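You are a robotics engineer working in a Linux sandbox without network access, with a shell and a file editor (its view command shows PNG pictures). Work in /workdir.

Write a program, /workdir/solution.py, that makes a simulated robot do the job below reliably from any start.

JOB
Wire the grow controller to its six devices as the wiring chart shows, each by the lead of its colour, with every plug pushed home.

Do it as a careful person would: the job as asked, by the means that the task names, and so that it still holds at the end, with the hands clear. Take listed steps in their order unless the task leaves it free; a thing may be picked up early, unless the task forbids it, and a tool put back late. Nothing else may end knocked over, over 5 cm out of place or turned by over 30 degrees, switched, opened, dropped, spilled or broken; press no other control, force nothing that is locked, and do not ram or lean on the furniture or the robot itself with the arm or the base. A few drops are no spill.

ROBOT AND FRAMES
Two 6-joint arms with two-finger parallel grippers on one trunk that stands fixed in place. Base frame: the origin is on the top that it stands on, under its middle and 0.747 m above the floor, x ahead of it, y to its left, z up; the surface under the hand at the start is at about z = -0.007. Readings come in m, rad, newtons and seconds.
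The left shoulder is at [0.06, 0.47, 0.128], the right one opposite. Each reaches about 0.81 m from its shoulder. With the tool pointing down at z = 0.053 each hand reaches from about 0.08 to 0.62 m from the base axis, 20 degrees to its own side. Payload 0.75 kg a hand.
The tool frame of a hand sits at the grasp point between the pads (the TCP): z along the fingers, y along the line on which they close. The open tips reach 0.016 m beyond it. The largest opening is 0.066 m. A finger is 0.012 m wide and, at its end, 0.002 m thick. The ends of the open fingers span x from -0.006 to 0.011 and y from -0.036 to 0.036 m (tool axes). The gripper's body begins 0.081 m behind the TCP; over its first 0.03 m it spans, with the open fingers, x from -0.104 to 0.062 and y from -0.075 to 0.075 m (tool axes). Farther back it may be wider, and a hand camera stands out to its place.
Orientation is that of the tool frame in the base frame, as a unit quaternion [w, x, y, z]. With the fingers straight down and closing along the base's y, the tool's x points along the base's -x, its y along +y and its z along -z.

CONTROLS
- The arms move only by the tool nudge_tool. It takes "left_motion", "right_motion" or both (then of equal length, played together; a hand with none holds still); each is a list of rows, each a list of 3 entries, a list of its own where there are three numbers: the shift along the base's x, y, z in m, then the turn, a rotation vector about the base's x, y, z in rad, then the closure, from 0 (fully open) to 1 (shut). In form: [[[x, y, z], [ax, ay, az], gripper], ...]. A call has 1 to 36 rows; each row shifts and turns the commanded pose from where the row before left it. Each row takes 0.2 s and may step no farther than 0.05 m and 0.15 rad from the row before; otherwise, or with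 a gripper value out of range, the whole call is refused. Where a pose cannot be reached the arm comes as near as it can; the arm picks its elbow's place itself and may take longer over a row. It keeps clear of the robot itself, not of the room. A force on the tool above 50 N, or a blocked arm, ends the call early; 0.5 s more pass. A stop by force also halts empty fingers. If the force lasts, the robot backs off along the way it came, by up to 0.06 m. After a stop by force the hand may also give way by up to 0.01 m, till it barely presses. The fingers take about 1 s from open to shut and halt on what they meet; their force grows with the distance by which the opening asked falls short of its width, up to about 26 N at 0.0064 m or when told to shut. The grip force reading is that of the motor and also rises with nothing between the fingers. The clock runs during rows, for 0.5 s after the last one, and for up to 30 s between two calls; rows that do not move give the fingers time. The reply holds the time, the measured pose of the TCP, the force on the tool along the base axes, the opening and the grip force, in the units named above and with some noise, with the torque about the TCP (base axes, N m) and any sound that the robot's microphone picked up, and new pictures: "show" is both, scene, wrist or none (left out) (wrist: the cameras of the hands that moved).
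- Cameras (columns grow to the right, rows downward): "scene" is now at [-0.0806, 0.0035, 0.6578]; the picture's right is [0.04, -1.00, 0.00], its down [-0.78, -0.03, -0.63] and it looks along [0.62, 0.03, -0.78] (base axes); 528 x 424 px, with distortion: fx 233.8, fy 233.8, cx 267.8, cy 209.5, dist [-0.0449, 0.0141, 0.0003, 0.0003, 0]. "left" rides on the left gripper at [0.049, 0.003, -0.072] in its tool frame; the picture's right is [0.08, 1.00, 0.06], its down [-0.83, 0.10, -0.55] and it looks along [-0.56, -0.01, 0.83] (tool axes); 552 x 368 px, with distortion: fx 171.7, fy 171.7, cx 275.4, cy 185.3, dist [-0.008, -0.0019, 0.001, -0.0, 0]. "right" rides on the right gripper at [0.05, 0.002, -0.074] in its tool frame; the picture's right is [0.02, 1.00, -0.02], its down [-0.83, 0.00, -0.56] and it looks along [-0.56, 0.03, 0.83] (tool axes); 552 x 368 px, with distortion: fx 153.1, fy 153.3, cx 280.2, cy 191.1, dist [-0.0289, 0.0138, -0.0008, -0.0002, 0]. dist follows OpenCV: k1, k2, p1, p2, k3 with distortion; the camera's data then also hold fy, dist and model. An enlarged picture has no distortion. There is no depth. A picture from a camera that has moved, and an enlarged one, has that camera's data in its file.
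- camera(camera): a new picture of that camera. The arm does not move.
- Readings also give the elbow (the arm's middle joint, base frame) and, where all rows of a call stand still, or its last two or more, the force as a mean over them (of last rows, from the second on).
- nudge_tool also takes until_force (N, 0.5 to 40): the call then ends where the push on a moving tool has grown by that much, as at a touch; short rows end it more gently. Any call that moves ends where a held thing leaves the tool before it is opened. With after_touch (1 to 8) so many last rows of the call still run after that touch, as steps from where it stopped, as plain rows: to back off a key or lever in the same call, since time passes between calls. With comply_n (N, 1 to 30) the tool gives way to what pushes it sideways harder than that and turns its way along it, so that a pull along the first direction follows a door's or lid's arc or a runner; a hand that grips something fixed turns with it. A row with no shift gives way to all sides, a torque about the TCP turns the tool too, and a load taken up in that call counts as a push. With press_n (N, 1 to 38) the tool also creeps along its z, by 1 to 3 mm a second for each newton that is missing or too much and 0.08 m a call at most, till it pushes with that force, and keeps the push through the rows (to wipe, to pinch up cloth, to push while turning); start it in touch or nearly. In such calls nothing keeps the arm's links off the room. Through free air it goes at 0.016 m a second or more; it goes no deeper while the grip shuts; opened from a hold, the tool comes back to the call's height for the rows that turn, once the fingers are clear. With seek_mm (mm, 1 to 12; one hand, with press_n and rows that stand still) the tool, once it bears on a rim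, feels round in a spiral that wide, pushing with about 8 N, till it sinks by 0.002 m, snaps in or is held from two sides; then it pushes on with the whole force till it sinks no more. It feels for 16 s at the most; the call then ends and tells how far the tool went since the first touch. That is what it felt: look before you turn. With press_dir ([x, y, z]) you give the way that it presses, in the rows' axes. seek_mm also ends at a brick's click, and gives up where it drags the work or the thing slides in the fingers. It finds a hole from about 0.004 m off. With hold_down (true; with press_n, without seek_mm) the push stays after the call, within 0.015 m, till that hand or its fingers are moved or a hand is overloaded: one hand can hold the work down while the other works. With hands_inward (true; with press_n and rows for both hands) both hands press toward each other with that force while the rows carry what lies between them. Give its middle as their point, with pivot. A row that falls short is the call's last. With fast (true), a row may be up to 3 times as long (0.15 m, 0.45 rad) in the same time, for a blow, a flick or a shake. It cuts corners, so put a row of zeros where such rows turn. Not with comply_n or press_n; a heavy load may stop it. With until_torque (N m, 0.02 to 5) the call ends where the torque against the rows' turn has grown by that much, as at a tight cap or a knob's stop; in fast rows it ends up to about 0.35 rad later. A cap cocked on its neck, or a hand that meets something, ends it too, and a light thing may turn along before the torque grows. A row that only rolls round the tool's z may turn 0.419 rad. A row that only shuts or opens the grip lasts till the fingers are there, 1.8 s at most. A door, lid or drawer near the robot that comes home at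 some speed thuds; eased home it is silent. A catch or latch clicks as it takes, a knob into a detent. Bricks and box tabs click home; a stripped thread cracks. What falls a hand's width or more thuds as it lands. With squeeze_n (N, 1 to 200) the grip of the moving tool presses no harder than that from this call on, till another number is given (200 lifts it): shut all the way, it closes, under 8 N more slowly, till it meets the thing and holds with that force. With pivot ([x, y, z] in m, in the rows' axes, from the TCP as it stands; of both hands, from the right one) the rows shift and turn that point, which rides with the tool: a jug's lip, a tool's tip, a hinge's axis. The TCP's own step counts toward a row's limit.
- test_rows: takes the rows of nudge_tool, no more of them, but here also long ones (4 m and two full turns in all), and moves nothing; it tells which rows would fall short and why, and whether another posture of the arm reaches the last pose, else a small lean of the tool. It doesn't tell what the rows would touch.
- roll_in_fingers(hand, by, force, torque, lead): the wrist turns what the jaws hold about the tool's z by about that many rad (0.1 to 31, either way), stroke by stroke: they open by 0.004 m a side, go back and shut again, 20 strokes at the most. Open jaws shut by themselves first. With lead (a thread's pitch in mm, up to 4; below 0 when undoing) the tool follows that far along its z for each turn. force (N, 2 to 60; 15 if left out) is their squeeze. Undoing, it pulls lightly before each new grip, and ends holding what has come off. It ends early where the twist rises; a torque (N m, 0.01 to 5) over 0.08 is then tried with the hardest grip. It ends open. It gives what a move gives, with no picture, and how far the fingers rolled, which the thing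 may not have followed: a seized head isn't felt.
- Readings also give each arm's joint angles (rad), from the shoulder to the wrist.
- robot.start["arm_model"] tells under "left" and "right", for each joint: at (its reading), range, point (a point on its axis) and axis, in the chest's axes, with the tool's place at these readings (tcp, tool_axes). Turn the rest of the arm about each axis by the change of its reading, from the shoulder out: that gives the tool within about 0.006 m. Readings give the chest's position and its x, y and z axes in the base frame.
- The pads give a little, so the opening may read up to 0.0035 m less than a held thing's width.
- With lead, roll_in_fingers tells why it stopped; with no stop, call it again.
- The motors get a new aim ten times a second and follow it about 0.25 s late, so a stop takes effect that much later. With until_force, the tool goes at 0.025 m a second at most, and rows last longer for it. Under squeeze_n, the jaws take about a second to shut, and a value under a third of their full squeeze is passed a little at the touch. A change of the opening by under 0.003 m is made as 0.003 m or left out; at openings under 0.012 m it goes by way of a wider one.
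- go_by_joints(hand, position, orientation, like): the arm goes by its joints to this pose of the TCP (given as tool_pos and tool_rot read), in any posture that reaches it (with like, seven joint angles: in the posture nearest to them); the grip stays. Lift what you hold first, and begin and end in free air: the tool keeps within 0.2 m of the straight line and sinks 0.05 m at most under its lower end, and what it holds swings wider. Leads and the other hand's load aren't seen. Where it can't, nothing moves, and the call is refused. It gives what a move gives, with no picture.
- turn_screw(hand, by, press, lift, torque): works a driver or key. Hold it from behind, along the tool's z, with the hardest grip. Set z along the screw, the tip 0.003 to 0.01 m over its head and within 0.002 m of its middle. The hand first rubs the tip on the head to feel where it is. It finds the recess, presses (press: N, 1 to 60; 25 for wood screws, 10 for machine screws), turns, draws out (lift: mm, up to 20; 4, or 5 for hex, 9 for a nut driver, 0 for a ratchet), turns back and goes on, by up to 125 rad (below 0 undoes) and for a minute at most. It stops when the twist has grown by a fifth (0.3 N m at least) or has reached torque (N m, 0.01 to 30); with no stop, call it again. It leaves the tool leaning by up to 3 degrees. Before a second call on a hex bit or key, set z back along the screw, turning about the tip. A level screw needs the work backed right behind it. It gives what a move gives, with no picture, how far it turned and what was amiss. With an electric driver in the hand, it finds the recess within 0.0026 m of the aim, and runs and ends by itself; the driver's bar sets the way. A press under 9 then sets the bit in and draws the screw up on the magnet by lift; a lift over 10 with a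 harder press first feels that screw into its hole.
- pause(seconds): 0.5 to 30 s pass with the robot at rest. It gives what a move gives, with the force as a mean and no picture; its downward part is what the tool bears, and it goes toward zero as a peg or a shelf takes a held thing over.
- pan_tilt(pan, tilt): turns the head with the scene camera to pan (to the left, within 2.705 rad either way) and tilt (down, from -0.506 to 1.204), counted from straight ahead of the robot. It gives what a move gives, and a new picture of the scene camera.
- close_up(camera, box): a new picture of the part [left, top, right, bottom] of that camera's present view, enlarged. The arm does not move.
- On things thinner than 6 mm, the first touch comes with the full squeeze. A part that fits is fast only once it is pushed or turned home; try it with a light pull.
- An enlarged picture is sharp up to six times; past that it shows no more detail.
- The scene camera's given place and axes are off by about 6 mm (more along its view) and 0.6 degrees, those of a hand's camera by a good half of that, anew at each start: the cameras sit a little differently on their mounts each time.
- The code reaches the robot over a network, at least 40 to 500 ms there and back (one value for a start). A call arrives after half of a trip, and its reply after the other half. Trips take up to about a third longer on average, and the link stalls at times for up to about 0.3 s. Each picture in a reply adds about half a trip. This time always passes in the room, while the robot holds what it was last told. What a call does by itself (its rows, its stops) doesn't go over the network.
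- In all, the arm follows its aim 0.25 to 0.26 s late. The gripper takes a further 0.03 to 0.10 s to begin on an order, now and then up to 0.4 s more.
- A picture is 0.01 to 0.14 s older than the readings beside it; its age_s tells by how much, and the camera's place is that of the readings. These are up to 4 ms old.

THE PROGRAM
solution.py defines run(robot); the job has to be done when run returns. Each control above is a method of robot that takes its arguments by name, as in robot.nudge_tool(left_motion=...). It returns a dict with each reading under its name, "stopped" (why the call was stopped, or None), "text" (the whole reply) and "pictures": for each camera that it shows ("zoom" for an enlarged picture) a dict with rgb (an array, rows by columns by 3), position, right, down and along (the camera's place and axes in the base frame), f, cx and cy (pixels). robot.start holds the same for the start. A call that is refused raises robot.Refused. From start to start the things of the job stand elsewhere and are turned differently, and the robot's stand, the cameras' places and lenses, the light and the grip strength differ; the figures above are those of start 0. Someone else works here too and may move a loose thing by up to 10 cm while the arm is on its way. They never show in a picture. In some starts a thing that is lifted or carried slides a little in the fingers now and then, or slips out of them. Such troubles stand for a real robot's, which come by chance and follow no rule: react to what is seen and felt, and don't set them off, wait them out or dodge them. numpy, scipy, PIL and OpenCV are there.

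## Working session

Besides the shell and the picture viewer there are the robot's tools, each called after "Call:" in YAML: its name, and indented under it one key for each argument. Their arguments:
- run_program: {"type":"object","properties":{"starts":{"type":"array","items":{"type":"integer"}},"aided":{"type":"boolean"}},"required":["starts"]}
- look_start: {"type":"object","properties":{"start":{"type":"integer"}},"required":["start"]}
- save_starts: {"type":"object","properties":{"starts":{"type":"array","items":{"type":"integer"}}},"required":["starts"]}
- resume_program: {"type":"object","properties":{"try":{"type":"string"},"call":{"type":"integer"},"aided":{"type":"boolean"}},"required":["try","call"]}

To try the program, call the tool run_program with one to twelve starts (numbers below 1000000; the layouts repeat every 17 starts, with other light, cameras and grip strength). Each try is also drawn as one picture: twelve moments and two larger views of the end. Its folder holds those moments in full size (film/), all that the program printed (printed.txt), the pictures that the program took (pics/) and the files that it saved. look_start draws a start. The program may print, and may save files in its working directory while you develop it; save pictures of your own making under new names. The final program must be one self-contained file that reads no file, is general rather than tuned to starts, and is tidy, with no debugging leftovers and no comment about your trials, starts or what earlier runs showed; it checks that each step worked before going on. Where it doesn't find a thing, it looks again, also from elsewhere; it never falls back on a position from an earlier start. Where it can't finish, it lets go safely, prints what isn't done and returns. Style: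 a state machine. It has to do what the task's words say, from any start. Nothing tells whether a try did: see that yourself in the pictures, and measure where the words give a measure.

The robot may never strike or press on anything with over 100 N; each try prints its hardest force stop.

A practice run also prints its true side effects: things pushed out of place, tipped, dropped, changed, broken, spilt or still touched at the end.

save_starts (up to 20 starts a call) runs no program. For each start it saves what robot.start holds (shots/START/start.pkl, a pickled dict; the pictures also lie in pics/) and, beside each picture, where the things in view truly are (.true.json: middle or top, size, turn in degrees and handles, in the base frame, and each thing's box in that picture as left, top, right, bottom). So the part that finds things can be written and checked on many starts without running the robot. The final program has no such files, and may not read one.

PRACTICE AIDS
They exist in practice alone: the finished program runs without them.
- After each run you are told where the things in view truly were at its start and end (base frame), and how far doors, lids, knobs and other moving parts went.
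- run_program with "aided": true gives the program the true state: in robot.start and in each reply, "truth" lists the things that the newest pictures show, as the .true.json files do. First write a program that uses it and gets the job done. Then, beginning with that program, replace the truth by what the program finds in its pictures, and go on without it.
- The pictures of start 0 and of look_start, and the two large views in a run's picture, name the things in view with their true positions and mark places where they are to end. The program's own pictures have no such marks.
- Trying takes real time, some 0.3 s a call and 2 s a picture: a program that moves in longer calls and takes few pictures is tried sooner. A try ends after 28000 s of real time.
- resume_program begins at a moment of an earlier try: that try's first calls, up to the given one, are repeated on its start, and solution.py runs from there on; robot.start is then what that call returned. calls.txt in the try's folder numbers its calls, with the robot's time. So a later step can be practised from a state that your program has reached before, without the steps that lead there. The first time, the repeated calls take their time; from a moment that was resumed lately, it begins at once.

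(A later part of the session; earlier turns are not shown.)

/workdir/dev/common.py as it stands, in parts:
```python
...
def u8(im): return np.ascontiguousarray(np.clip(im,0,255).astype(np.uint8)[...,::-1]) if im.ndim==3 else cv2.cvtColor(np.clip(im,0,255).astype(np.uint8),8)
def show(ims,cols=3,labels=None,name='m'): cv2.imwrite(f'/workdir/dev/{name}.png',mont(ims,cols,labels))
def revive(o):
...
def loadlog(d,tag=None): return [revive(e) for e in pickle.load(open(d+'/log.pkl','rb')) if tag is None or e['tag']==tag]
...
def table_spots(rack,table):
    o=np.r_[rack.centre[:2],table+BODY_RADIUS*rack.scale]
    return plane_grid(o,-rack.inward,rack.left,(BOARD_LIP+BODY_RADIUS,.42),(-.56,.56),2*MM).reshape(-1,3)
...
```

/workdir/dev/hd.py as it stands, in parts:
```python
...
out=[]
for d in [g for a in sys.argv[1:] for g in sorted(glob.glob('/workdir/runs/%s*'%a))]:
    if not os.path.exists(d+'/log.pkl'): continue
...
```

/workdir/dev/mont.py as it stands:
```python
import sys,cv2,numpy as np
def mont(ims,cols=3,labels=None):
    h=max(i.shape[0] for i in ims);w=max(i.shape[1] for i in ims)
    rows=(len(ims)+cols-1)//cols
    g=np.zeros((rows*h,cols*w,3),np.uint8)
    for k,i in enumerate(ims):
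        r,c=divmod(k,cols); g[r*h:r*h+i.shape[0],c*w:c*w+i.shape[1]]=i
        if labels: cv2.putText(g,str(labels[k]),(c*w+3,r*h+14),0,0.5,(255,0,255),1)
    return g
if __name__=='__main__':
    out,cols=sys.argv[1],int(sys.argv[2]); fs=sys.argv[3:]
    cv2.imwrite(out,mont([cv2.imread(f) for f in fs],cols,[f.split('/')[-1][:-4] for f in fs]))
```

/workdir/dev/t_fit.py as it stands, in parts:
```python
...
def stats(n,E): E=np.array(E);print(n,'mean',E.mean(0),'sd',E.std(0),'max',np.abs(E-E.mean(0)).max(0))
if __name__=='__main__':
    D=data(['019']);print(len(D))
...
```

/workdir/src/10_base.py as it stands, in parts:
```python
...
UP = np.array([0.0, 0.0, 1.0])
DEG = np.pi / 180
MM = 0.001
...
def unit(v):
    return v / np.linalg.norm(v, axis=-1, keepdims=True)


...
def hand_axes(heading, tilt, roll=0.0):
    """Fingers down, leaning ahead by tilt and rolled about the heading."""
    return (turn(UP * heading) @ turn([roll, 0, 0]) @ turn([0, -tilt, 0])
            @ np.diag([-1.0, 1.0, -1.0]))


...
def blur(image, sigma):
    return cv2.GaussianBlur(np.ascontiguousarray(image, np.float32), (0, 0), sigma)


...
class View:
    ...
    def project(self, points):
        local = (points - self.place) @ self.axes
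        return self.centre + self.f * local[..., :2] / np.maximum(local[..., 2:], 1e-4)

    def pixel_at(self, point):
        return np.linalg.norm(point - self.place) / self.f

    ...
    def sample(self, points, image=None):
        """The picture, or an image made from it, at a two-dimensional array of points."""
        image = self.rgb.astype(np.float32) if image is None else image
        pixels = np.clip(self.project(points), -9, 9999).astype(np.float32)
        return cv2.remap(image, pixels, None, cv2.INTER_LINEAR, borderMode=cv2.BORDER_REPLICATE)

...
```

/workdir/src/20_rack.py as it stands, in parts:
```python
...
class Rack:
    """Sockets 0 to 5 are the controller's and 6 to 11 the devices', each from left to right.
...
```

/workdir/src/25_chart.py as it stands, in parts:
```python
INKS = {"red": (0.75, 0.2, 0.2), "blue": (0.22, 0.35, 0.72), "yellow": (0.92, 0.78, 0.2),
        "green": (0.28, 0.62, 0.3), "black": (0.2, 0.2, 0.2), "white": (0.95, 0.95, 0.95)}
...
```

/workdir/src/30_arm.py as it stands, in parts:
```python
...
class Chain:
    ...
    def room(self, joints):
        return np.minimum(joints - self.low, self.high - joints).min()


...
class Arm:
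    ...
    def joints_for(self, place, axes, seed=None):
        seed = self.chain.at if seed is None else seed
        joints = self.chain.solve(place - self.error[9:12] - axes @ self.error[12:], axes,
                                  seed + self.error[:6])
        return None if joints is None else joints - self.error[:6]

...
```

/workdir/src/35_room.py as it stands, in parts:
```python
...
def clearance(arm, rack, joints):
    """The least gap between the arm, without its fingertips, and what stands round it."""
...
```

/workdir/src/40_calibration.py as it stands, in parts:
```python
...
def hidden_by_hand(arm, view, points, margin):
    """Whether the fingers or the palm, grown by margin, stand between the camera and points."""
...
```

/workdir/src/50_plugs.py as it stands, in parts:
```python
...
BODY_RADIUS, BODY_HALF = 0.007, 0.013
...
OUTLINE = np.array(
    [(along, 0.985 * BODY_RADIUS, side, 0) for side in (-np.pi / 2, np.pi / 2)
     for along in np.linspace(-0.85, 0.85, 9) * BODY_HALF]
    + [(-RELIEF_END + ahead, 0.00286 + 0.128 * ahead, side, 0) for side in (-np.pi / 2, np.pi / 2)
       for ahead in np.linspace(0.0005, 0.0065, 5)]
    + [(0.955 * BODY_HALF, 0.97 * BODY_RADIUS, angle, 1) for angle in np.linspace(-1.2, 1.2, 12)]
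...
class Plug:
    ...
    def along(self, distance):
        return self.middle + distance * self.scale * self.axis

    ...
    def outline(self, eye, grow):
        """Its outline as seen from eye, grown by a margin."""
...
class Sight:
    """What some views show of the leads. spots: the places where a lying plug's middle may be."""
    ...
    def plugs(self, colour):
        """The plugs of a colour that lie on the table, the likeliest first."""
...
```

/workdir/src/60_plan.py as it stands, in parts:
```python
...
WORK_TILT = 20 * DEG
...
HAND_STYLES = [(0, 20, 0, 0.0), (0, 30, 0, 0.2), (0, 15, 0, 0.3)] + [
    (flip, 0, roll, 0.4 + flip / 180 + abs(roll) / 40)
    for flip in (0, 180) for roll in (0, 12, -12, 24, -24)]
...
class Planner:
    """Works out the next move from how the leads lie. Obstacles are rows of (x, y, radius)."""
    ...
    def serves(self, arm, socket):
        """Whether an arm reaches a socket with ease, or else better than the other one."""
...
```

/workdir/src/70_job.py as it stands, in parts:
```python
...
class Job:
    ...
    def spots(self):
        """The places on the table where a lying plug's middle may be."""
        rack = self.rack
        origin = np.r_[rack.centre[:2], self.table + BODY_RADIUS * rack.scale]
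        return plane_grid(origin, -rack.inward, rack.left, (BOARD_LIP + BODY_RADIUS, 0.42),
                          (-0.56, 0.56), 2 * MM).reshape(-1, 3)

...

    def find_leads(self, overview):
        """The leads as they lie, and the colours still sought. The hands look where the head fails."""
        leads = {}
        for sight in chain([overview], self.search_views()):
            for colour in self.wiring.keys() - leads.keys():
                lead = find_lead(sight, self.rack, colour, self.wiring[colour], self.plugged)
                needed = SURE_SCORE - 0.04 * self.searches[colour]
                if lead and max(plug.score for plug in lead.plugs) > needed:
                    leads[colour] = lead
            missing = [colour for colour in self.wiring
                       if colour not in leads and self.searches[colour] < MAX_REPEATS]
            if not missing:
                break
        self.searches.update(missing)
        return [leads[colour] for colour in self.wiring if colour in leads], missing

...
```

View /workdir/dev/m.png

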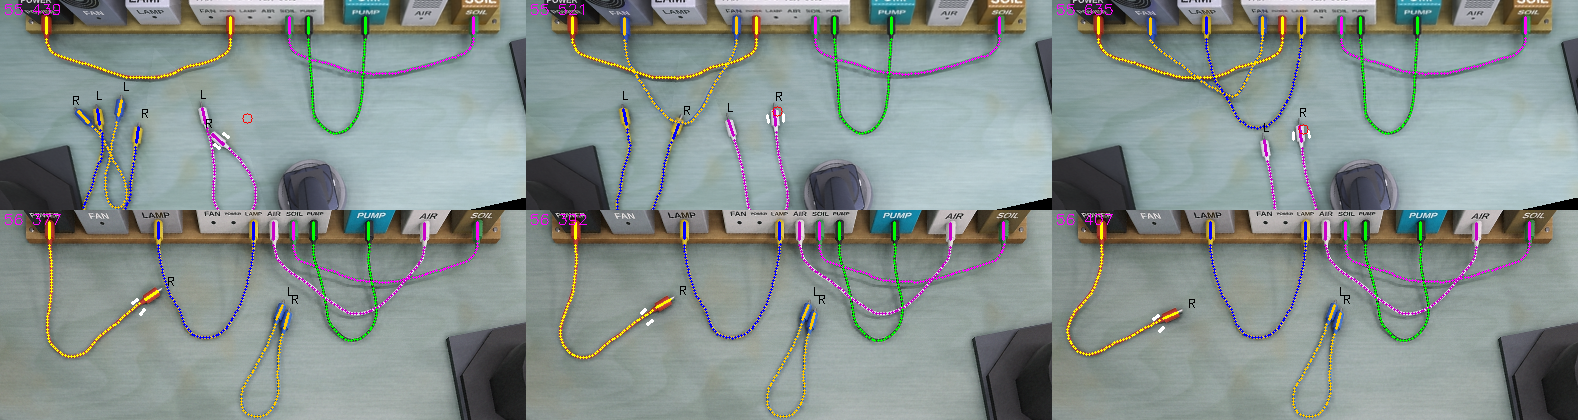

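```bash
cd /workdir && cat > dev/t_why.py <<'EOF'
from common import *
for a in sys.argv[1:]:
    r,c=a.split(':');e=min(loadlog('/workdir/runs/'+r.replace('_','_start'),'overview'),key=lambda e:abs(e['call']-int(c)))
    rack=Rack(e['rack'].shape);S=Sight(e['views'],table_spots(rack,e['table']),rack.scale)
    P=Planner(e['arms'],rack,S,e['leads'],[]);o=e['grasp'];lead=[l for l in e['leads'] if l.colour==o.lead.colour][0]
    plug=lead.plugs[o.end];print(a,'rack',rack.centre,rack.heading/DEG,'plug',plug.middle,plug.heading/DEG,plug.score)
    for arm in P.arms:
        print(arm.side,'serves',[int(P.serves(arm,s)) for s in range(12)])
        js=[arm.joints_for(rack.sockets[s]+.011*UP,hand_axes(rack.heading,WORK_TILT)) for s in range(12)]
        print('  elbow',np.array([np.nan if j is None else j[2] for j in js]))
        for flip,tilt,roll,c in HAND_STYLES[:4]+HAND_STYLES[8:9]:
            axes=hand_axes(plug.heading+flip*DEG,tilt*DEG,roll*DEG);j=arm.joints_for(plug.middle+.009*UP,axes)
            print('  ',flip,tilt,j,j is not None and ('room %.2f clr %.3f'%(arm.chain.room(j),clearance(arm,rack,j))))
    print(arm.chain.low,arm.chain.high)
EOF
python dev/t_why.py 024_56:377 024_55:635
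```

```text
024_56:377 rack [ 0.38 -0.1   0.03] -9.70919463363675 plug [ 0.32  0.09 -0.  ] -64.57193133789899 0.91098857
left serves [1, 0, 0, 0, 0, 0, 1, 1, 1, 0, 0, 0]
  elbow [0.99 0.75  nan  nan  nan  nan 1.89 1.7  1.41  nan  nan  nan]
   0 20 [ 0.96  0.36  1.91  0.12  0.51 -0.27] room 0.86 clr 0.025
   0 30 [ 0.94  0.31  2.05  0.37  0.26 -0.53] room 0.91 clr 0.021
   0 15 [ 0.96  0.39  1.84  0.07  0.64 -0.22] room 0.83 clr 0.027
   0 0 [ 0.98  0.52  1.59 -0.01  1.01 -0.15] room 0.71 clr 0.021
   180 0 [ 0.98  0.52  1.59 -0.01  1.01  2.99] room 0.06 clr 0.019
right serves [1, 1, 1, 1, 1, 1, 0, 0, 0, 1, 1, 1]
  elbow [1.12 1.31 1.47 1.62 1.75 1.87  nan  nan  nan 2.16 2.4  2.55]
   0 20 None False
   0 30 None False
   0 15 None False
   0 0 None False
   180 0 None False
[-3.05 -1.82  0.03 -3.05 -1.83 -3.05] [3.05 1.22 3.11 3.05 2.2  3.05]
024_55:635 rack [0.27 0.02 0.03] -12.639699027981466 plug [0.11 0.08 0.  ] -7.203178838330067 0.91068304
left serves [1, 1, 1, 1, 1, 1, 1, 1, 1, 0, 0, 0]
  elbow [1.84 1.73 1.61 1.48 1.34 1.17 2.42 2.31 2.11  nan  nan  nan]
   0 20 [ 1.62  0.34  1.93 -0.47  0.84  1.76] room 0.88 clr -0.009
   0 30 [ 1.71  0.37  1.94 -0.68  0.89  1.99] room 0.85 clr -0.022
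   0 15 [ 1.58  0.34  1.92 -0.35  0.83  1.65] room 0.89 clr -0.002
   0 0 [ 1.45  0.35  1.87 -0.02  0.88  1.3 ] room 0.87 clr 0.023
   180 0 [ 1.45  0.35  1.86 -0.02  0.88 -1.84] room 0.87 clr 0.006
right serves [0, 1, 1, 1, 1, 1, 0, 0, 0, 1, 1, 1]
  elbow [0.34 0.84 1.09 1.3  1.47 1.62  nan  nan  nan 2.   2.32 2.59]
   0 20 [ 1.58  0.86  0.99 -0.31  1.34  1.87] room 0.37 clr -0.049
   0 30 [ 1.64  0.9   0.96 -0.48  1.41  1.95] room 0.32 clr -0.071
   0 15 [ 1.55  0.84  1.01 -0.23  1.32  1.82] room 0.38 clr -0.035
   0 0 [1.46 0.81 1.03 0.04 1.28 1.66] room 0.41 clr 0.009
   180 0 [ 1.45  0.82  1.03  0.04  1.28 -1.49] room 0.41 clr 0.006
[-3.05 -1.82  0.03 -3.05 -1.83 -3.05] [3.05 1.22 3.11 3.05 2.2  3.05]
```

```bash
cd /workdir
cat dev/t_z.py; ls -la /tmp/hd.pkl; nproc; free -g; cat dev/stat.py
```

```text
from common import *
D=revive(pickle.load(open('/tmp/hd.pkl','rb')));H=[(r['run'],e) for r in D for e in r['held'][1:]];ims=[];lab=[]
for c in('yellow','red','green','white','black'):
  for run,e in sorted([h for h in H if h[1]['fit'].colour==c],key=lambda h:-h[1]['fit'].score)[:4:3]:
    v=e['view'];place,axes=e['arm'].pose;h=e['fit'];p=replace(h,middle=place+axes@h.middle,axis=axes@h.axis)
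    c0=v.project(p.along(-.004)).astype(int);k=3;x0,y0=c0[0]-55,c0[1]-85;im=u8(v.rgb)[y0:y0+170,x0:x0+110]
    if c=='black': im=np.clip(im*3.,0,255).astype(np.uint8)
    im=cv2.resize(im,None,fx=k,fy=k,interpolation=cv2.INTER_CUBIC);s=unit(np.cross(UP,p.axis));u=np.cross(p.axis,s)
    for a,r,col in((-12,7,(255,0,255)),(-13,6,(255,255,0)),(-23,2.9,(255,0,0)),(12.4,6.8,(255,0,255))):
        for t in np.arange(0,6.28,.39):
            x=(v.project(p.along(a*MM)+r*MM*p.scale*(np.cos(t)*s+np.sin(t)*u))-[x0,y0]+.5)*k-.5;cv2.circle(im,tuple(int(q*16) for q in x),14,col,-1,cv2.LINE_AA,4)
    ims.append(im[::-1,::-1]);lab.append('%s %d'%(run,e['call']))
show(ims,5,lab)
-rw-r--r-- 1 agent agent 348779643 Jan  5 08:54 /tmp/hd.pkl
2
               total        used        free      shared  buff/cache   available
Mem:               3           0           3           0           0           3
Swap:              0           0           0
import sys,re,glob,collections,numpy as np
# insertion statistics
R=[]
for d in [g for a in sys.argv[1:] for g in sorted(glob.glob('/workdir/runs/%s*'%a))]:
    cur=None;sock=None
    for l in open(d+'/log.txt'):
        m=re.search(r'choose>\w+ (\w) \w+>(\d+)',l)
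        if m: sock=int(m[2]);side=m[1]
        if 'carry>enter' in l: cur=dict(d=d[-2:],sock=sock,side=side,runs=0,tries=0,slack=False,rock=0,rock2=0,force=None,ph=0);R.append(cur)
        elif cur is None: continue
        elif l.startswith('    to (3'): cur['tries']+=1
        elif l.startswith('    to'): cur['runs']+=1
        elif l.startswith('    push'):
            cur['slack']|='slack' in l;cur['rock2' if cur['ph'] else 'rock']+='rock' in l
            if l.rstrip().endswith('snap'): cur['force']=float(l.split()[1])
        elif 'enter>press_home' in l: cur['ph']=1
        elif re.search(r'(press_home|enter)>',l): cur=None
def rep(n,S): print('%-12s n%3d tries %.2f first-try %.0f%% runs/try %.1f rock(enter) %.0f%% rock(press) %.0f%% fail %d force %.1f'%(n,len(S),np.mean([r['tries'] for r in S]),100*np.mean([r['tries']==1 for r in S]),sum(r['runs'] for r in S)/sum(r['tries'] for r in S),100*np.mean([r['rock']>0 for r in S]),100*np.mean([r['rock2']>0 for r in S]),sum(r['force'] is None for r in S),np.mean([r['force'] for r in S if r['force']]))) if S else 0
for s in(0,1):
    for thin in(0,1): rep(('anch','slack')[s]+(' thick',' thin')[thin],[r for r in R if r['slack']==s and(r['sock'] in(3,4,10,11))==thin])
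```

```bash
cd /workdir && cat > dev/hd2.py <<'EOF'
from common import *
# /tmp/hd.pkl -> /tmp/hd2.pkl : held snaps and hover snaps with their paint maps
D=revive(pickle.load(open('/tmp/hd.pkl','rb')));H=[];V=[]
def paint_of(e,point):
    rack=Rack(e['rack'].shape);spots=table_spots(rack,e['table']);spots=spots[np.linalg.norm((spots-point)[:,:2],axis=1)<.1]
    S=Sight([e['view']],spots[~hidden_by_hand(e['arm'],e['view'],spots,2*MM)],rack.scale);return S.parts[0][1]
for k,r in enumerate(D):
    for i,e in enumerate(r['held']):
        place,axes=e['arm'].pose;c=e['plug'].colour;rack=Rack(e['rack'].shape);pin=(.014 if e['socket'] in(3,4,10,11) else .009)*rack.scale
        first=[p for p in r['pushes'][:r['snap']]] if r['snap'] else []
        clean=bool(first) and not any(p[0]==0 for p in first)
        ins=[p for p in first if p[1][0]>3*MM]
        H.append(dict(run=r['run'],pick=k,i=i,call=e['call'],view=e['view'],paint=paint_of(e,place)[c].astype(np.float16),pose=(place,axes),taken=e['taken'],fit=e['fit'],pin=pin,
            socket=rack.sockets[e['socket']],raxes=rack.axes,clean=clean,inpose=ins[0][2] if ins else None,homepose=r['pushes'][-1][2] if r['snap'] else None))
def plain(o):
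    if isinstance(o,dict): return {k:plain(v) for k,v in o.items()}
    if isinstance(o,(list,tuple)): return [plain(v) for v in o]
    if hasattr(o,'__dict__'): return {'__class__':type(o).__name__,**{k:plain(v) for k,v in o.__dict__.items() if k!='robot'}}
    return o
pickle.dump(plain(H),open('/tmp/hd2.pkl','wb'));print(len(H))
pickle.dump(plain([dict(r['hover'],run=r['run'],pick=k) for k,r in enumerate(D)]),open('/tmp/hv.pkl','wb'))
EOF
time python dev/hd2.py; ls -la /tmp/*.pkl
```

```text
302
-rw-r--r-- 1 agent agent 348779643 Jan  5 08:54 /tmp/hd.pkl
-rw-r--r-- 1 agent agent 310497510 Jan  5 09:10 /tmp/hd2.pkl
-rw-r--r-- 1 agent agent  89381310 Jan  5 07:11 /tmp/held_019.pkl
-rw-r--r-- 1 agent agent 161961948 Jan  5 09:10 /tmp/hv.pkl
-rw-r--r-- 1 agent agent     87680 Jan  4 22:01 /tmp/lag.pkl
real	0m13.749s
user	0m11.380s
sys	0m2.563s
```

```bash
cd /workdir && rm -f /tmp/held_019.pkl && cat > dev/t_h2.py <<'EOF'
from common import *
H=revive(pickle.load(open('/tmp/hd2.pkl','rb')))
def tilt(h): return np.arctan2(h.axis[2],-h.axis[0])/DEG
def tiperr(e,h,pose='inpose'):
    if e[pose] is None: return np.full(3,np.nan)
    p,a=e[pose];return (p+a@(h.along(BODY_HALF)+e['pin']*h.axis)-e['socket'])@e['raxes']/MM
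def report(name,fits,sel=lambda e:e['clean'] and e['i']==1):
    E=np.array([np.r_[tiperr(e,h)[1:],tiperr(e,h,'homepose')-[e['pin']/MM,0,0],tilt(h)-tilt(e['taken']),h.score] for e,h in zip(H,fits) if h is not None and sel(e)])
    P=np.array([np.r_[(a.along(.025)-b.along(.025))/MM,tilt(a)-tilt(b)] for (e,a),(f,b) in zip(zip(H,fits),zip(H[1:],fits[1:])) if e['pick']==f['pick'] and a and b])
    print(name,len(E),'in(l,u) home(d,l,u) dtilt score: mean',np.nanmean(E,0),'sd',np.nanstd(E,0),'| pair rms',np.sqrt((P**2).mean(0)),'mad',np.median(abs(P),0))
def draw(items,sc=1.,cols=6,crop=(90,130)):
    ims=[];lab=[]
    for e,hs in items:
        v=e['view'];im=u8(v.rgb);place,axes=e['pose']
        if e['taken'].colour=='black': im=(255*(im/255)**.5).astype(np.uint8)
        im=cv2.resize(im,None,fx=sc,fy=sc,interpolation=cv2.INTER_CUBIC)
        for h,col in zip(hs,((255,0,255),(0,255,0))):
            p=replace(h,middle=place+axes@h.middle,axis=axes@h.axis)
            for x in v.project(p.outline(v.place,0))[0]: cv2.circle(im,tuple(int(((k+.5)*sc-.5)*16) for k in x),16,col,-1,cv2.LINE_AA,4)
        c=(v.project(place+axes@e['taken'].middle)*sc).astype(int);w,h_=int(crop[0]*sc),int(crop[1]*sc)
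        im=cv2.getRectSubPix(im,(2*w,2*h_),(float(c[0]),float(c[1])))
        ims.append(im[::-1,::-1]);lab.append('%s %d '%(e['run'][4:],e['call'])+' '.join('%.0f/%.2f'%(tilt(h),h.score) for h in hs))
    show(ims,cols,lab)
if __name__=='__main__':
    report('logged',[e['fit'] for e in H])
    bad=[e for e in H if not e['clean'] and e['i']==0]
    print(len(bad));draw([(e,[e['fit']]) for e in sorted(bad,key=lambda e:e['fit'].score)[:24]],1.15,8,(90,120))
EOF
python dev/t_h2.py
```

```text
logged 101 in(l,u) home(d,l,u) dtilt score: mean [0.03 0.04 1.12 0.07 0.47 0.5  0.61] sd [0.44 0.64 2.   0.55 0.99 1.78 0.08] | pair rms [0.9  0.24 0.53 2.1 ] mad [0.13 0.07 0.25 0.4 ]
50
```

View /workdir/dev/m.png

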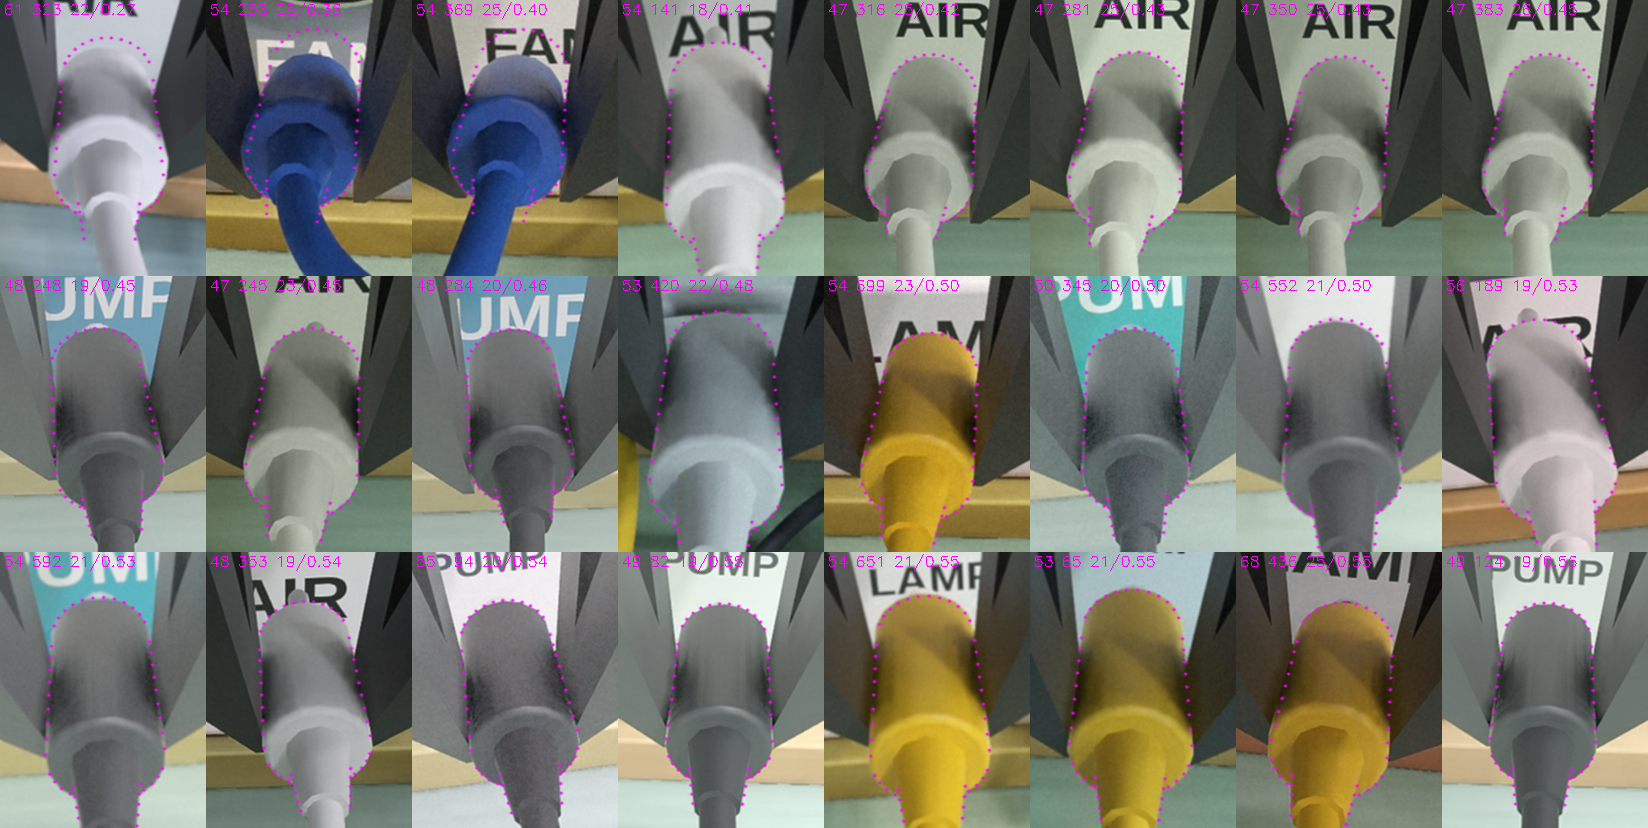

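```bash
cd /workdir && cat > dev/t_h3.py <<'EOF'
from t_h2 import *
# measure where the interior edges are, relative to the logged fits of clean cases
prof={k:[] for k in range(3)}
for e in H:
    if not(e['clean'] and e['fit'].score>.6): continue
    v=e['view'];place,axes=e['pose'];h=e['fit'];p=replace(h,middle=place+axes@h.middle,axis=axes@h.axis)
    ahead=(v.place-p.middle)@p.axis;tw=unit(v.place-p.middle-ahead*p.axis);s=np.cross(p.axis,tw);g=np.log(v.rgb+8.).mean(2).astype(np.float32)
    for k,(a,r) in enumerate(((-12.2,6.9),(-13,4.1),(-23,2.86))):
        ang=np.linspace(-.6,.6,9)[:,None,None];d=np.linspace(-3,3,25)[None,:,None]
        pts=p.middle+p.scale*MM*((a+d)*p.axis+r*(np.cos(ang)*tw+np.sin(ang)*s));x=v.sample(pts,g).mean(0);prof[k].append((h.colour,np.gradient(x)))
print(np.linspace(-3,3,25))
for k in prof:
    for c in INKS:
        x=np.array([p for n,p in prof[k] if n==c])
        if len(x): print(k,c[:3],len(x),np.round(100*x.mean(0)).astype(int),'sd of peak %.2f'%(np.std(np.argmax(x*(1 if k==1 else -1),1))*.25))
EOF
python dev/t_h3.py
```

```text
[-3.   -2.75 -2.5  -2.25 -2.   -1.75 -1.5  -1.25 -1.   -0.75 -0.5  -0.25  0.    0.25  0.5   0.75  1.    1.25  1.5   1.75  2.    2.25  2.5   2.75  3.  ]
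0 red 31 [ 0  0  1  3  4  5  4  2  0 -3 -7 -9 -8 -5 -3 -2 -1 -1 -1 -1 -1 -1 -1  0 -1] sd of peak 0.37
0 blu 28 [ 0  0  1  2  3  3  3  1 -2 -4 -5 -7 -7 -6 -4 -3 -2 -1 -1 -1 -1 -1 -1 -1 -1] sd of peak 0.48
0 yel 25 [ 0  0  1  2  3  3  3  2  0 -3 -6 -7 -6 -4 -3 -2 -1  0  0 -1 -1 -1 -1  0  0] sd of peak 0.35
0 gre 41 [ 0  0  0  2  3  4  4  2  0 -2 -6 -9 -9 -5 -3 -1 -1 -1 -1 -1 -1 -1  0  0  0] sd of peak 0.30
0 bla 2 [ -4  -2   1   1   3   8  10   9   6   2  -3 -13 -20 -13  -3   0   1   1   0   0  -1  -1   1   1   1] sd of peak 0.00
0 whi 1 [ 0  0  0  0  0  0  1  1  0  0 -1 -2 -3 -5 -6 -4 -2 -1  0  0  0 -1 -1 -1 -1] sd of peak 0.00
1 red 31 [ 0 -1 -1  0  0  0 -1 -1  0  0  1  5  5  4  2  0  0  0  1  2  4  5  5  4  4] sd of peak 0.99
1 blu 28 [0 0 0 0 0 0 0 0 0 1 2 3 3 3 2 1 0 0 1 2 3 3 3 2 2] sd of peak 0.83
1 yel 25 [ 0  0 -1  0  0  0  0  0  0 -1  2  5  4  2  2  1  0  0  0  1  3  4  4  3  2] sd of peak 0.53
1 gre 41 [-1 -1 -1 -1 -1 -1 -1 -1 -1 -1  0  4  8  7  2  1  0  0  0  1  2  3  4  4  3] sd of peak 0.69
1 bla 2 [-2 -1  0  0 -1 -1 -1 -1 -1 -2 -2  0  9  9  2  2 -2 -3  1  2  1  4  9 10 10] sd of peak 0.12
1 whi 1 [0 0 0 0 0 0 1 1 1 0 0 1 0 2 6 3 0 0 0 0 0 0 1 1 1] sd of peak 0.00
2 red 31 [ 0  0  0  0  0  0 -1  0  0  1  0 -1 -1 -1 -1  0  0  0  0  0  0  0  0  0  0] sd of peak 0.87
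2 blu 28 [ 0  0  0  0  0  0  0  0  0  1  0 -1 -1 -1 -1  0  0  0  0  0  0  0  0  0  0] sd of peak 0.89
2 yel 25 [ 0  0  0  0  0  0  0  1  1  1  0 -2 -1  0  0  0  0  0  0  0  0  0  0  0  0] sd of peak 1.18
2 gre 41 [ 0  0  0  0  0 -1 -1  0  0  1  1 -1 -1 -1  0  0  0  0  0  0  0  0  0  0  0] sd of peak 0.77
2 bla 2 [-2 -2 -1 -1 -3 -3 -3 -2  1  1  1 -1 -1  0  1  0 -1  0  0  0 -1 -1  1  0  0] sd of peak 0.12
2 whi 1 [-1 -1 -1  0  0  0  0  0  1  2  1  0  1 -3 -7 -4  0  0  0  0  0  0  0  0  0] sd of peak 0.00
```

```bash
cd /workdir && cat > dev/t_h4.py <<'EOF'
from t_h2 import *
import t_h2,common
CRE=np.array([(-.01235,.0069,a,1) for a in np.linspace(-1,1,12)]+[(-.013,.0041,a,-1) for a in np.linspace(-1,1,6)])
def creases(g,eye,grow):
    middle,axis=g.middle.reshape(-1,1,3),g.axis.reshape(-1,1,3);along,radius,angle,sg=CRE.T[...,None]
    toward=unit(eye-middle-((eye-middle)*axis).sum(-1,keepdims=True)*axis);spoke=np.sin(angle)*np.cross(axis,toward)+np.cos(angle)*toward
    return middle+(g.scale*along+grow*sg)*axis+(g.scale*radius+grow*sg)*spoke
def fit2(view,paint,plug,doubt,w=.3,pw=1.,gain=5,N=500,layers=None):
    side=unit(np.cross(UP,plug.axis));frame=np.array([plug.axis,side,np.cross(plug.axis,side)]);pixel=view.pixel_at(plug.middle)
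    draws=np.random.default_rng(0).normal(size=(N,5));mean,spread=np.zeros(5),np.eye(5)
    PW=np.where(OUTLINE[:,1]<.005,0,pw)
    for k,gap in enumerate(np.geomspace(1.2*MM,max(.15*MM,pixel),9)):
        steps=mean+draws@spread.T;moves=steps*doubt
        g=replace(plug,middle=plug.middle+moves[:,:3]@frame,axis=unit(plug.axis+moves[:,3:]@frame[1:]))
        if k not in layers: layers[k]=blur(np.dstack([paint,np.log(view.rgb+8.)]),.7*gap/pixel)
        image=layers[k]
        rise=np.subtract(*(view.sample(g.outline(view.place,x),image) for x in(-gap,gap)))
        scores=(PW*rise[...,0]+np.tanh(3*np.linalg.norm(rise[...,1:],axis=2))).mean(1)/2
        r2=np.subtract(*(view.sample(creases(g,view.place,x),image) for x in(-gap,gap)))
        scores=scores+w*np.tanh(gain*r2[...,1:].mean(2)).mean(1)
        best=np.argsort(.004*(steps**2).sum(1)-scores)[:N*40//500]
        spread=np.linalg.cholesky(2*np.cov(steps[best].T)+1e-6*np.eye(5));mean=steps[best].mean(0)
    return replace(plug,middle=g.middle[best].mean(0),axis=unit(g.axis[best].mean(0)),score=scores[best[0]]-.004*(steps[best[0]]**2).sum())
def held(e,pitches=(0,-7,-14,-21,-28,7,14),doubt=np.array([1.5*MM,.3*MM,.5*MM,.015,.04]),pen=.03,**kw):
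    place,axes=e['pose'];t=e['taken'];up=np.cross([0,1,0],t.axis);up*=-np.sign(up[2]);out=[];layers={};paint=e['paint'].astype(np.float32)
    for p in np.array(pitches)*DEG:
        s=replace(t,middle=place+axes@(t.middle+BODY_HALF*abs(np.sin(p))*up+.6*BODY_HALF*np.sin(p)*t.axis*(p<0)),axis=axes@(np.cos(p)*t.axis+np.sin(p)*up))
        f=fit2(e['view'],paint,s,doubt*[1+(p!=0),1,1+(p!=0),1,1],layers=layers,**kw)
        out.append(replace(f,middle=(f.middle-place)@axes,axis=f.axis@axes,score=f.score-pen*(p!=0)))
    return out
if __name__=='__main__':
    t=time.time();A=[held(e) for e in H];print(time.time()-t)
    F=[max(a,key=lambda f:f.score) for a in A];report('new',F);report('level only',[a[0] for a in A])
    odd=[(e,a,f) for e,a,f in zip(H,A,F) if f is not a[0]]
    for e,a,f in odd: print(e['run'],e['call'],f.colour,'clean' if e['clean'] else '','dt %.0f'%(tilt(f)-tilt(e['taken'])),(f.middle-e['taken'].middle)/MM,np.array([x.score for x in a]),tiperr(e,f)[1:],tiperr(e,e['fit'])[1:])
    draw([(e,[f]) for e,a,f in odd][:32],1.1,8,(92,120))
EOF
python dev/t_h4.py
```

```text
124.74446249008179
new 101 in(l,u) home(d,l,u) dtilt score: mean [0.03 0.01 0.87 0.08 0.44 1.21 0.77] sd [0.45 0.6  1.85 0.55 1.   2.6  0.08] | pair rms [0.32 0.13 0.39 0.74] mad [0.16 0.05 0.18 0.19]
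level only 101 in(l,u) home(d,l,u) dtilt score: mean [ 0.02 -0.02  0.95  0.07  0.41  1.15  0.76] sd [0.45 0.59 1.87 0.55 1.02 2.41 0.09] | pair rms [0.36 0.17 0.42 0.8 ] mad [0.14 0.06 0.16 0.19]
024_47 281 white  dt 8 [ 0.68  0.07 -1.56] [0.6  0.64 0.6  0.48 0.29 0.42 0.4 ] [nan nan] [nan nan]
024_47 316 white  dt 9 [ 0.41  0.05 -1.34] [0.59 0.63 0.6  0.47 0.17 0.45 0.4 ] [nan nan] [nan nan]
024_47 318 white  dt 9 [ 0.44  0.08 -1.39] [0.59 0.64 0.61 0.42 0.29 0.39 0.31] [nan nan] [nan nan]
024_47 350 white  dt 8 [ 0.49  0.03 -1.12] [0.59 0.61 0.56 0.44 0.19 0.45 0.42] [nan nan] [nan nan]
024_47 352 white  dt 8 [ 0.62  0.05 -1.3 ] [0.59 0.62 0.58 0.29 0.3  0.39 0.34] [nan nan] [nan nan]
024_47 383 white  dt 8 [ 0.13  0.09 -1.13] [0.61 0.64 0.6  0.48 0.18 0.44 0.43] [nan nan] [nan nan]
024_47 385 white  dt 8 [ 0.28  0.09 -1.35] [0.61 0.65 0.5  0.44 0.28 0.4  0.33] [nan nan] [nan nan]
024_47 554 blue  dt 8 [0.85 0.4  0.27] [0.69 0.69 0.59 0.42 0.32 0.4  0.3 ] [nan nan] [nan nan]
024_49 147 black  dt -0 [-0.02 -0.09  0.66] [0.72 0.71 0.57 0.41 0.33 0.73 0.43] [ 0.35 -0.66] [ 0.38 -0.34]
024_49 320 white clean dt 5 [ 0.63 -0.11 -1.54] [0.52 0.59 0.52 0.33 0.29 0.45 0.4 ] [0.61 0.74] [-0.27  2.85]
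024_50 133 red clean dt -5 [ 0.39 -0.01  0.38] [0.71 0.62 0.52 0.31 0.33 0.75 0.68] [-0.08 -0.53] [ 0.11 -0.96]
024_50 135 red clean dt -5 [ 0.66 -0.02 -0.  ] [0.75 0.69 0.53 0.34 0.4  0.77 0.69] [-0.04 -0.3 ] [ 0.14 -0.78]
024_50 315 black clean dt 4 [ 1.13  0.01 -2.13] [0.65 0.7  0.59 0.46 0.29 0.61 0.47] [-0.73 -0.31] [-0.24 -0.37]
024_50 404 white clean dt 5 [ 0.33 -0.07 -1.33] [0.54 0.6  0.52 0.33 0.25 0.47 0.43] [0.23 1.45] [-0.21  1.87]
024_50 406 white clean dt 5 [ 0.37 -0.12 -1.23] [0.61 0.62 0.47 0.41 0.32 0.52 0.34] [0.13 1.14] [0.04 1.36]
024_53 390 white clean dt 1 [ 1.56  0.01 -1.76] [0.54 0.58 0.47 0.28 0.28 0.56 0.41] [0.28 0.24] [-0.4   1.25]
024_53 422 white  dt 5 [ 1.1   0.23 -1.44] [0.6  0.61 0.51 0.34 0.27 0.53 0.4 ] [-0.64  0.6 ] [-0.24  0.85]
024_54 258 blue  dt 20 [-0.77  0.18 -1.92] [0.37 0.37 0.58 0.59 0.55 0.25 0.27] [nan nan] [nan nan]
024_54 260 blue  dt 20 [-0.59  0.09 -2.31] [0.32 0.5  0.6  0.62 0.56 0.25 0.19] [nan nan] [nan nan]
024_54 369 blue  dt 21 [-0.47  0.13 -2.4 ] [0.31 0.48 0.61 0.61 0.5  0.23 0.24] [nan nan] [nan nan]
024_54 371 blue  dt 21 [-0.12 -0.04 -2.85] [0.28 0.44 0.56 0.58 0.55 0.23 0.21] [nan nan] [nan nan]
024_54 554 black  dt -1 [-0.87 -0.11  1.49] [0.63 0.63 0.53 0.43 0.28 0.64 0.42] [ 0.28 -0.24] [-0.02 -0.24]
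024_55 394 blue  dt 7 [ 0.11  0.03 -1.48] [0.7  0.72 0.67 0.53 0.4  0.57 0.36] [nan nan] [nan nan]
024_56 223 white clean dt 10 [ 1.   -0.03 -2.25] [0.55 0.64 0.62 0.52 0.33 0.42 0.39] [0.63 0.48] [0.64 5.01]
024_56 225 white clean dt 10 [ 1.11 -0.01 -2.26] [0.55 0.63 0.6  0.51 0.38 0.37 0.31] [0.66 0.28] [0.59 0.75]
024_57 136 yellow clean dt 9 [ 1.26 -0.01 -2.95] [0.56 0.66 0.62 0.55 0.39 0.44 0.39] [0.42 1.45] [0.54 1.11]
024_57 138 yellow clean dt 10 [ 0.91 -0.07 -2.33] [0.61 0.68 0.63 0.56 0.3  0.39 0.34] [0.3  0.98] [0.49 0.75]
024_57 280 blue  dt 7 [ 0.53 -0.05 -1.51] [0.69 0.7  0.63 0.52 0.34 0.51 0.42] [nan nan] [nan nan]
024_57 282 blue  dt 8 [ 1.03  0.04 -2.08] [0.69 0.71 0.64 0.54 0.37 0.42 0.37] [nan nan] [nan nan]
024_57 331 blue clean dt 8 [-0.09  0.04 -1.08] [0.7  0.7  0.63 0.52 0.35 0.53 0.44] [ 0.25 -0.44] [ 0.26 -0.64]
024_57 333 blue clean dt 8 [ 0.05  0.09 -1.3 ] [0.69 0.71 0.64 0.54 0.35 0.53 0.37] [ 0.28 -0.34] [ 0.15 -0.56]
024_61 323 white  dt 14 [ 0.76 -0.   -4.12] [0.27 0.53 0.52 0.52 0.43 0.34 0.33] [nan nan] [nan nan]
024_61 325 white  dt 17 [ 1.59  0.05 -4.32] [0.25 0.49 0.5  0.49 0.41 0.31 0.29] [nan nan] [nan nan]
024_61 344 white clean dt 7 [-0.36 -0.15 -1.36] [0.49 0.5  0.39 0.32 0.27 0.31 0.33] [0.11 0.87] [0.07 0.98]
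024_61 346 white clean dt 8 [-0.08 -0.09 -1.58] [0.51 0.55 0.42 0.36 0.33 0.4  0.34] [0.31 0.66] [0.07 0.97]
024_61 554 blue clean dt 4 [ 0.62 -0.15 -1.66] [0.72 0.72 0.64 0.43 0.3  0.64 0.48] [ 0.47 -0.5 ] [ 0.52 -0.59]
024_61 556 blue clean dt 5 [ 1.1  -0.11 -2.19] [0.68 0.71 0.65 0.4  0.27 0.61 0.41] [ 0.46 -0.32] [ 0.55 -0.49]
024_62 130 white clean dt 8 [ 0.64 -0.05 -0.72] [0.6  0.61 0.56 0.41 0.24 0.42 0.37] [0.19 0.28] [0.17 0.55]
024_62 132 white clean dt 8 [ 0.9  -0.04 -1.08] [0.58 0.59 0.55 0.39 0.3  0.39 0.33] [0.14 0.36] [0.25 0.74]
024_68 128 blue clean dt 11 [ 0.13  0.27 -1.85] [0.65 0.72 0.68 0.57 0.45 0.5  0.39] [-0.06  0.76] [-0.35  0.5 ]
024_68 130 blue clean dt 11 [ 0.45  0.26 -2.23] [0.65 0.75 0.72 0.63 0.5  0.41 0.37] [-0.1   0.75] [-0.47  0.44]
024_68 236 black  dt -0 [-0.9  -0.3   1.69] [0.59 0.6  0.49 0.39 0.26 0.6  0.4 ] [-0.35 -0.57] [-0.19 -0.5 ]
```

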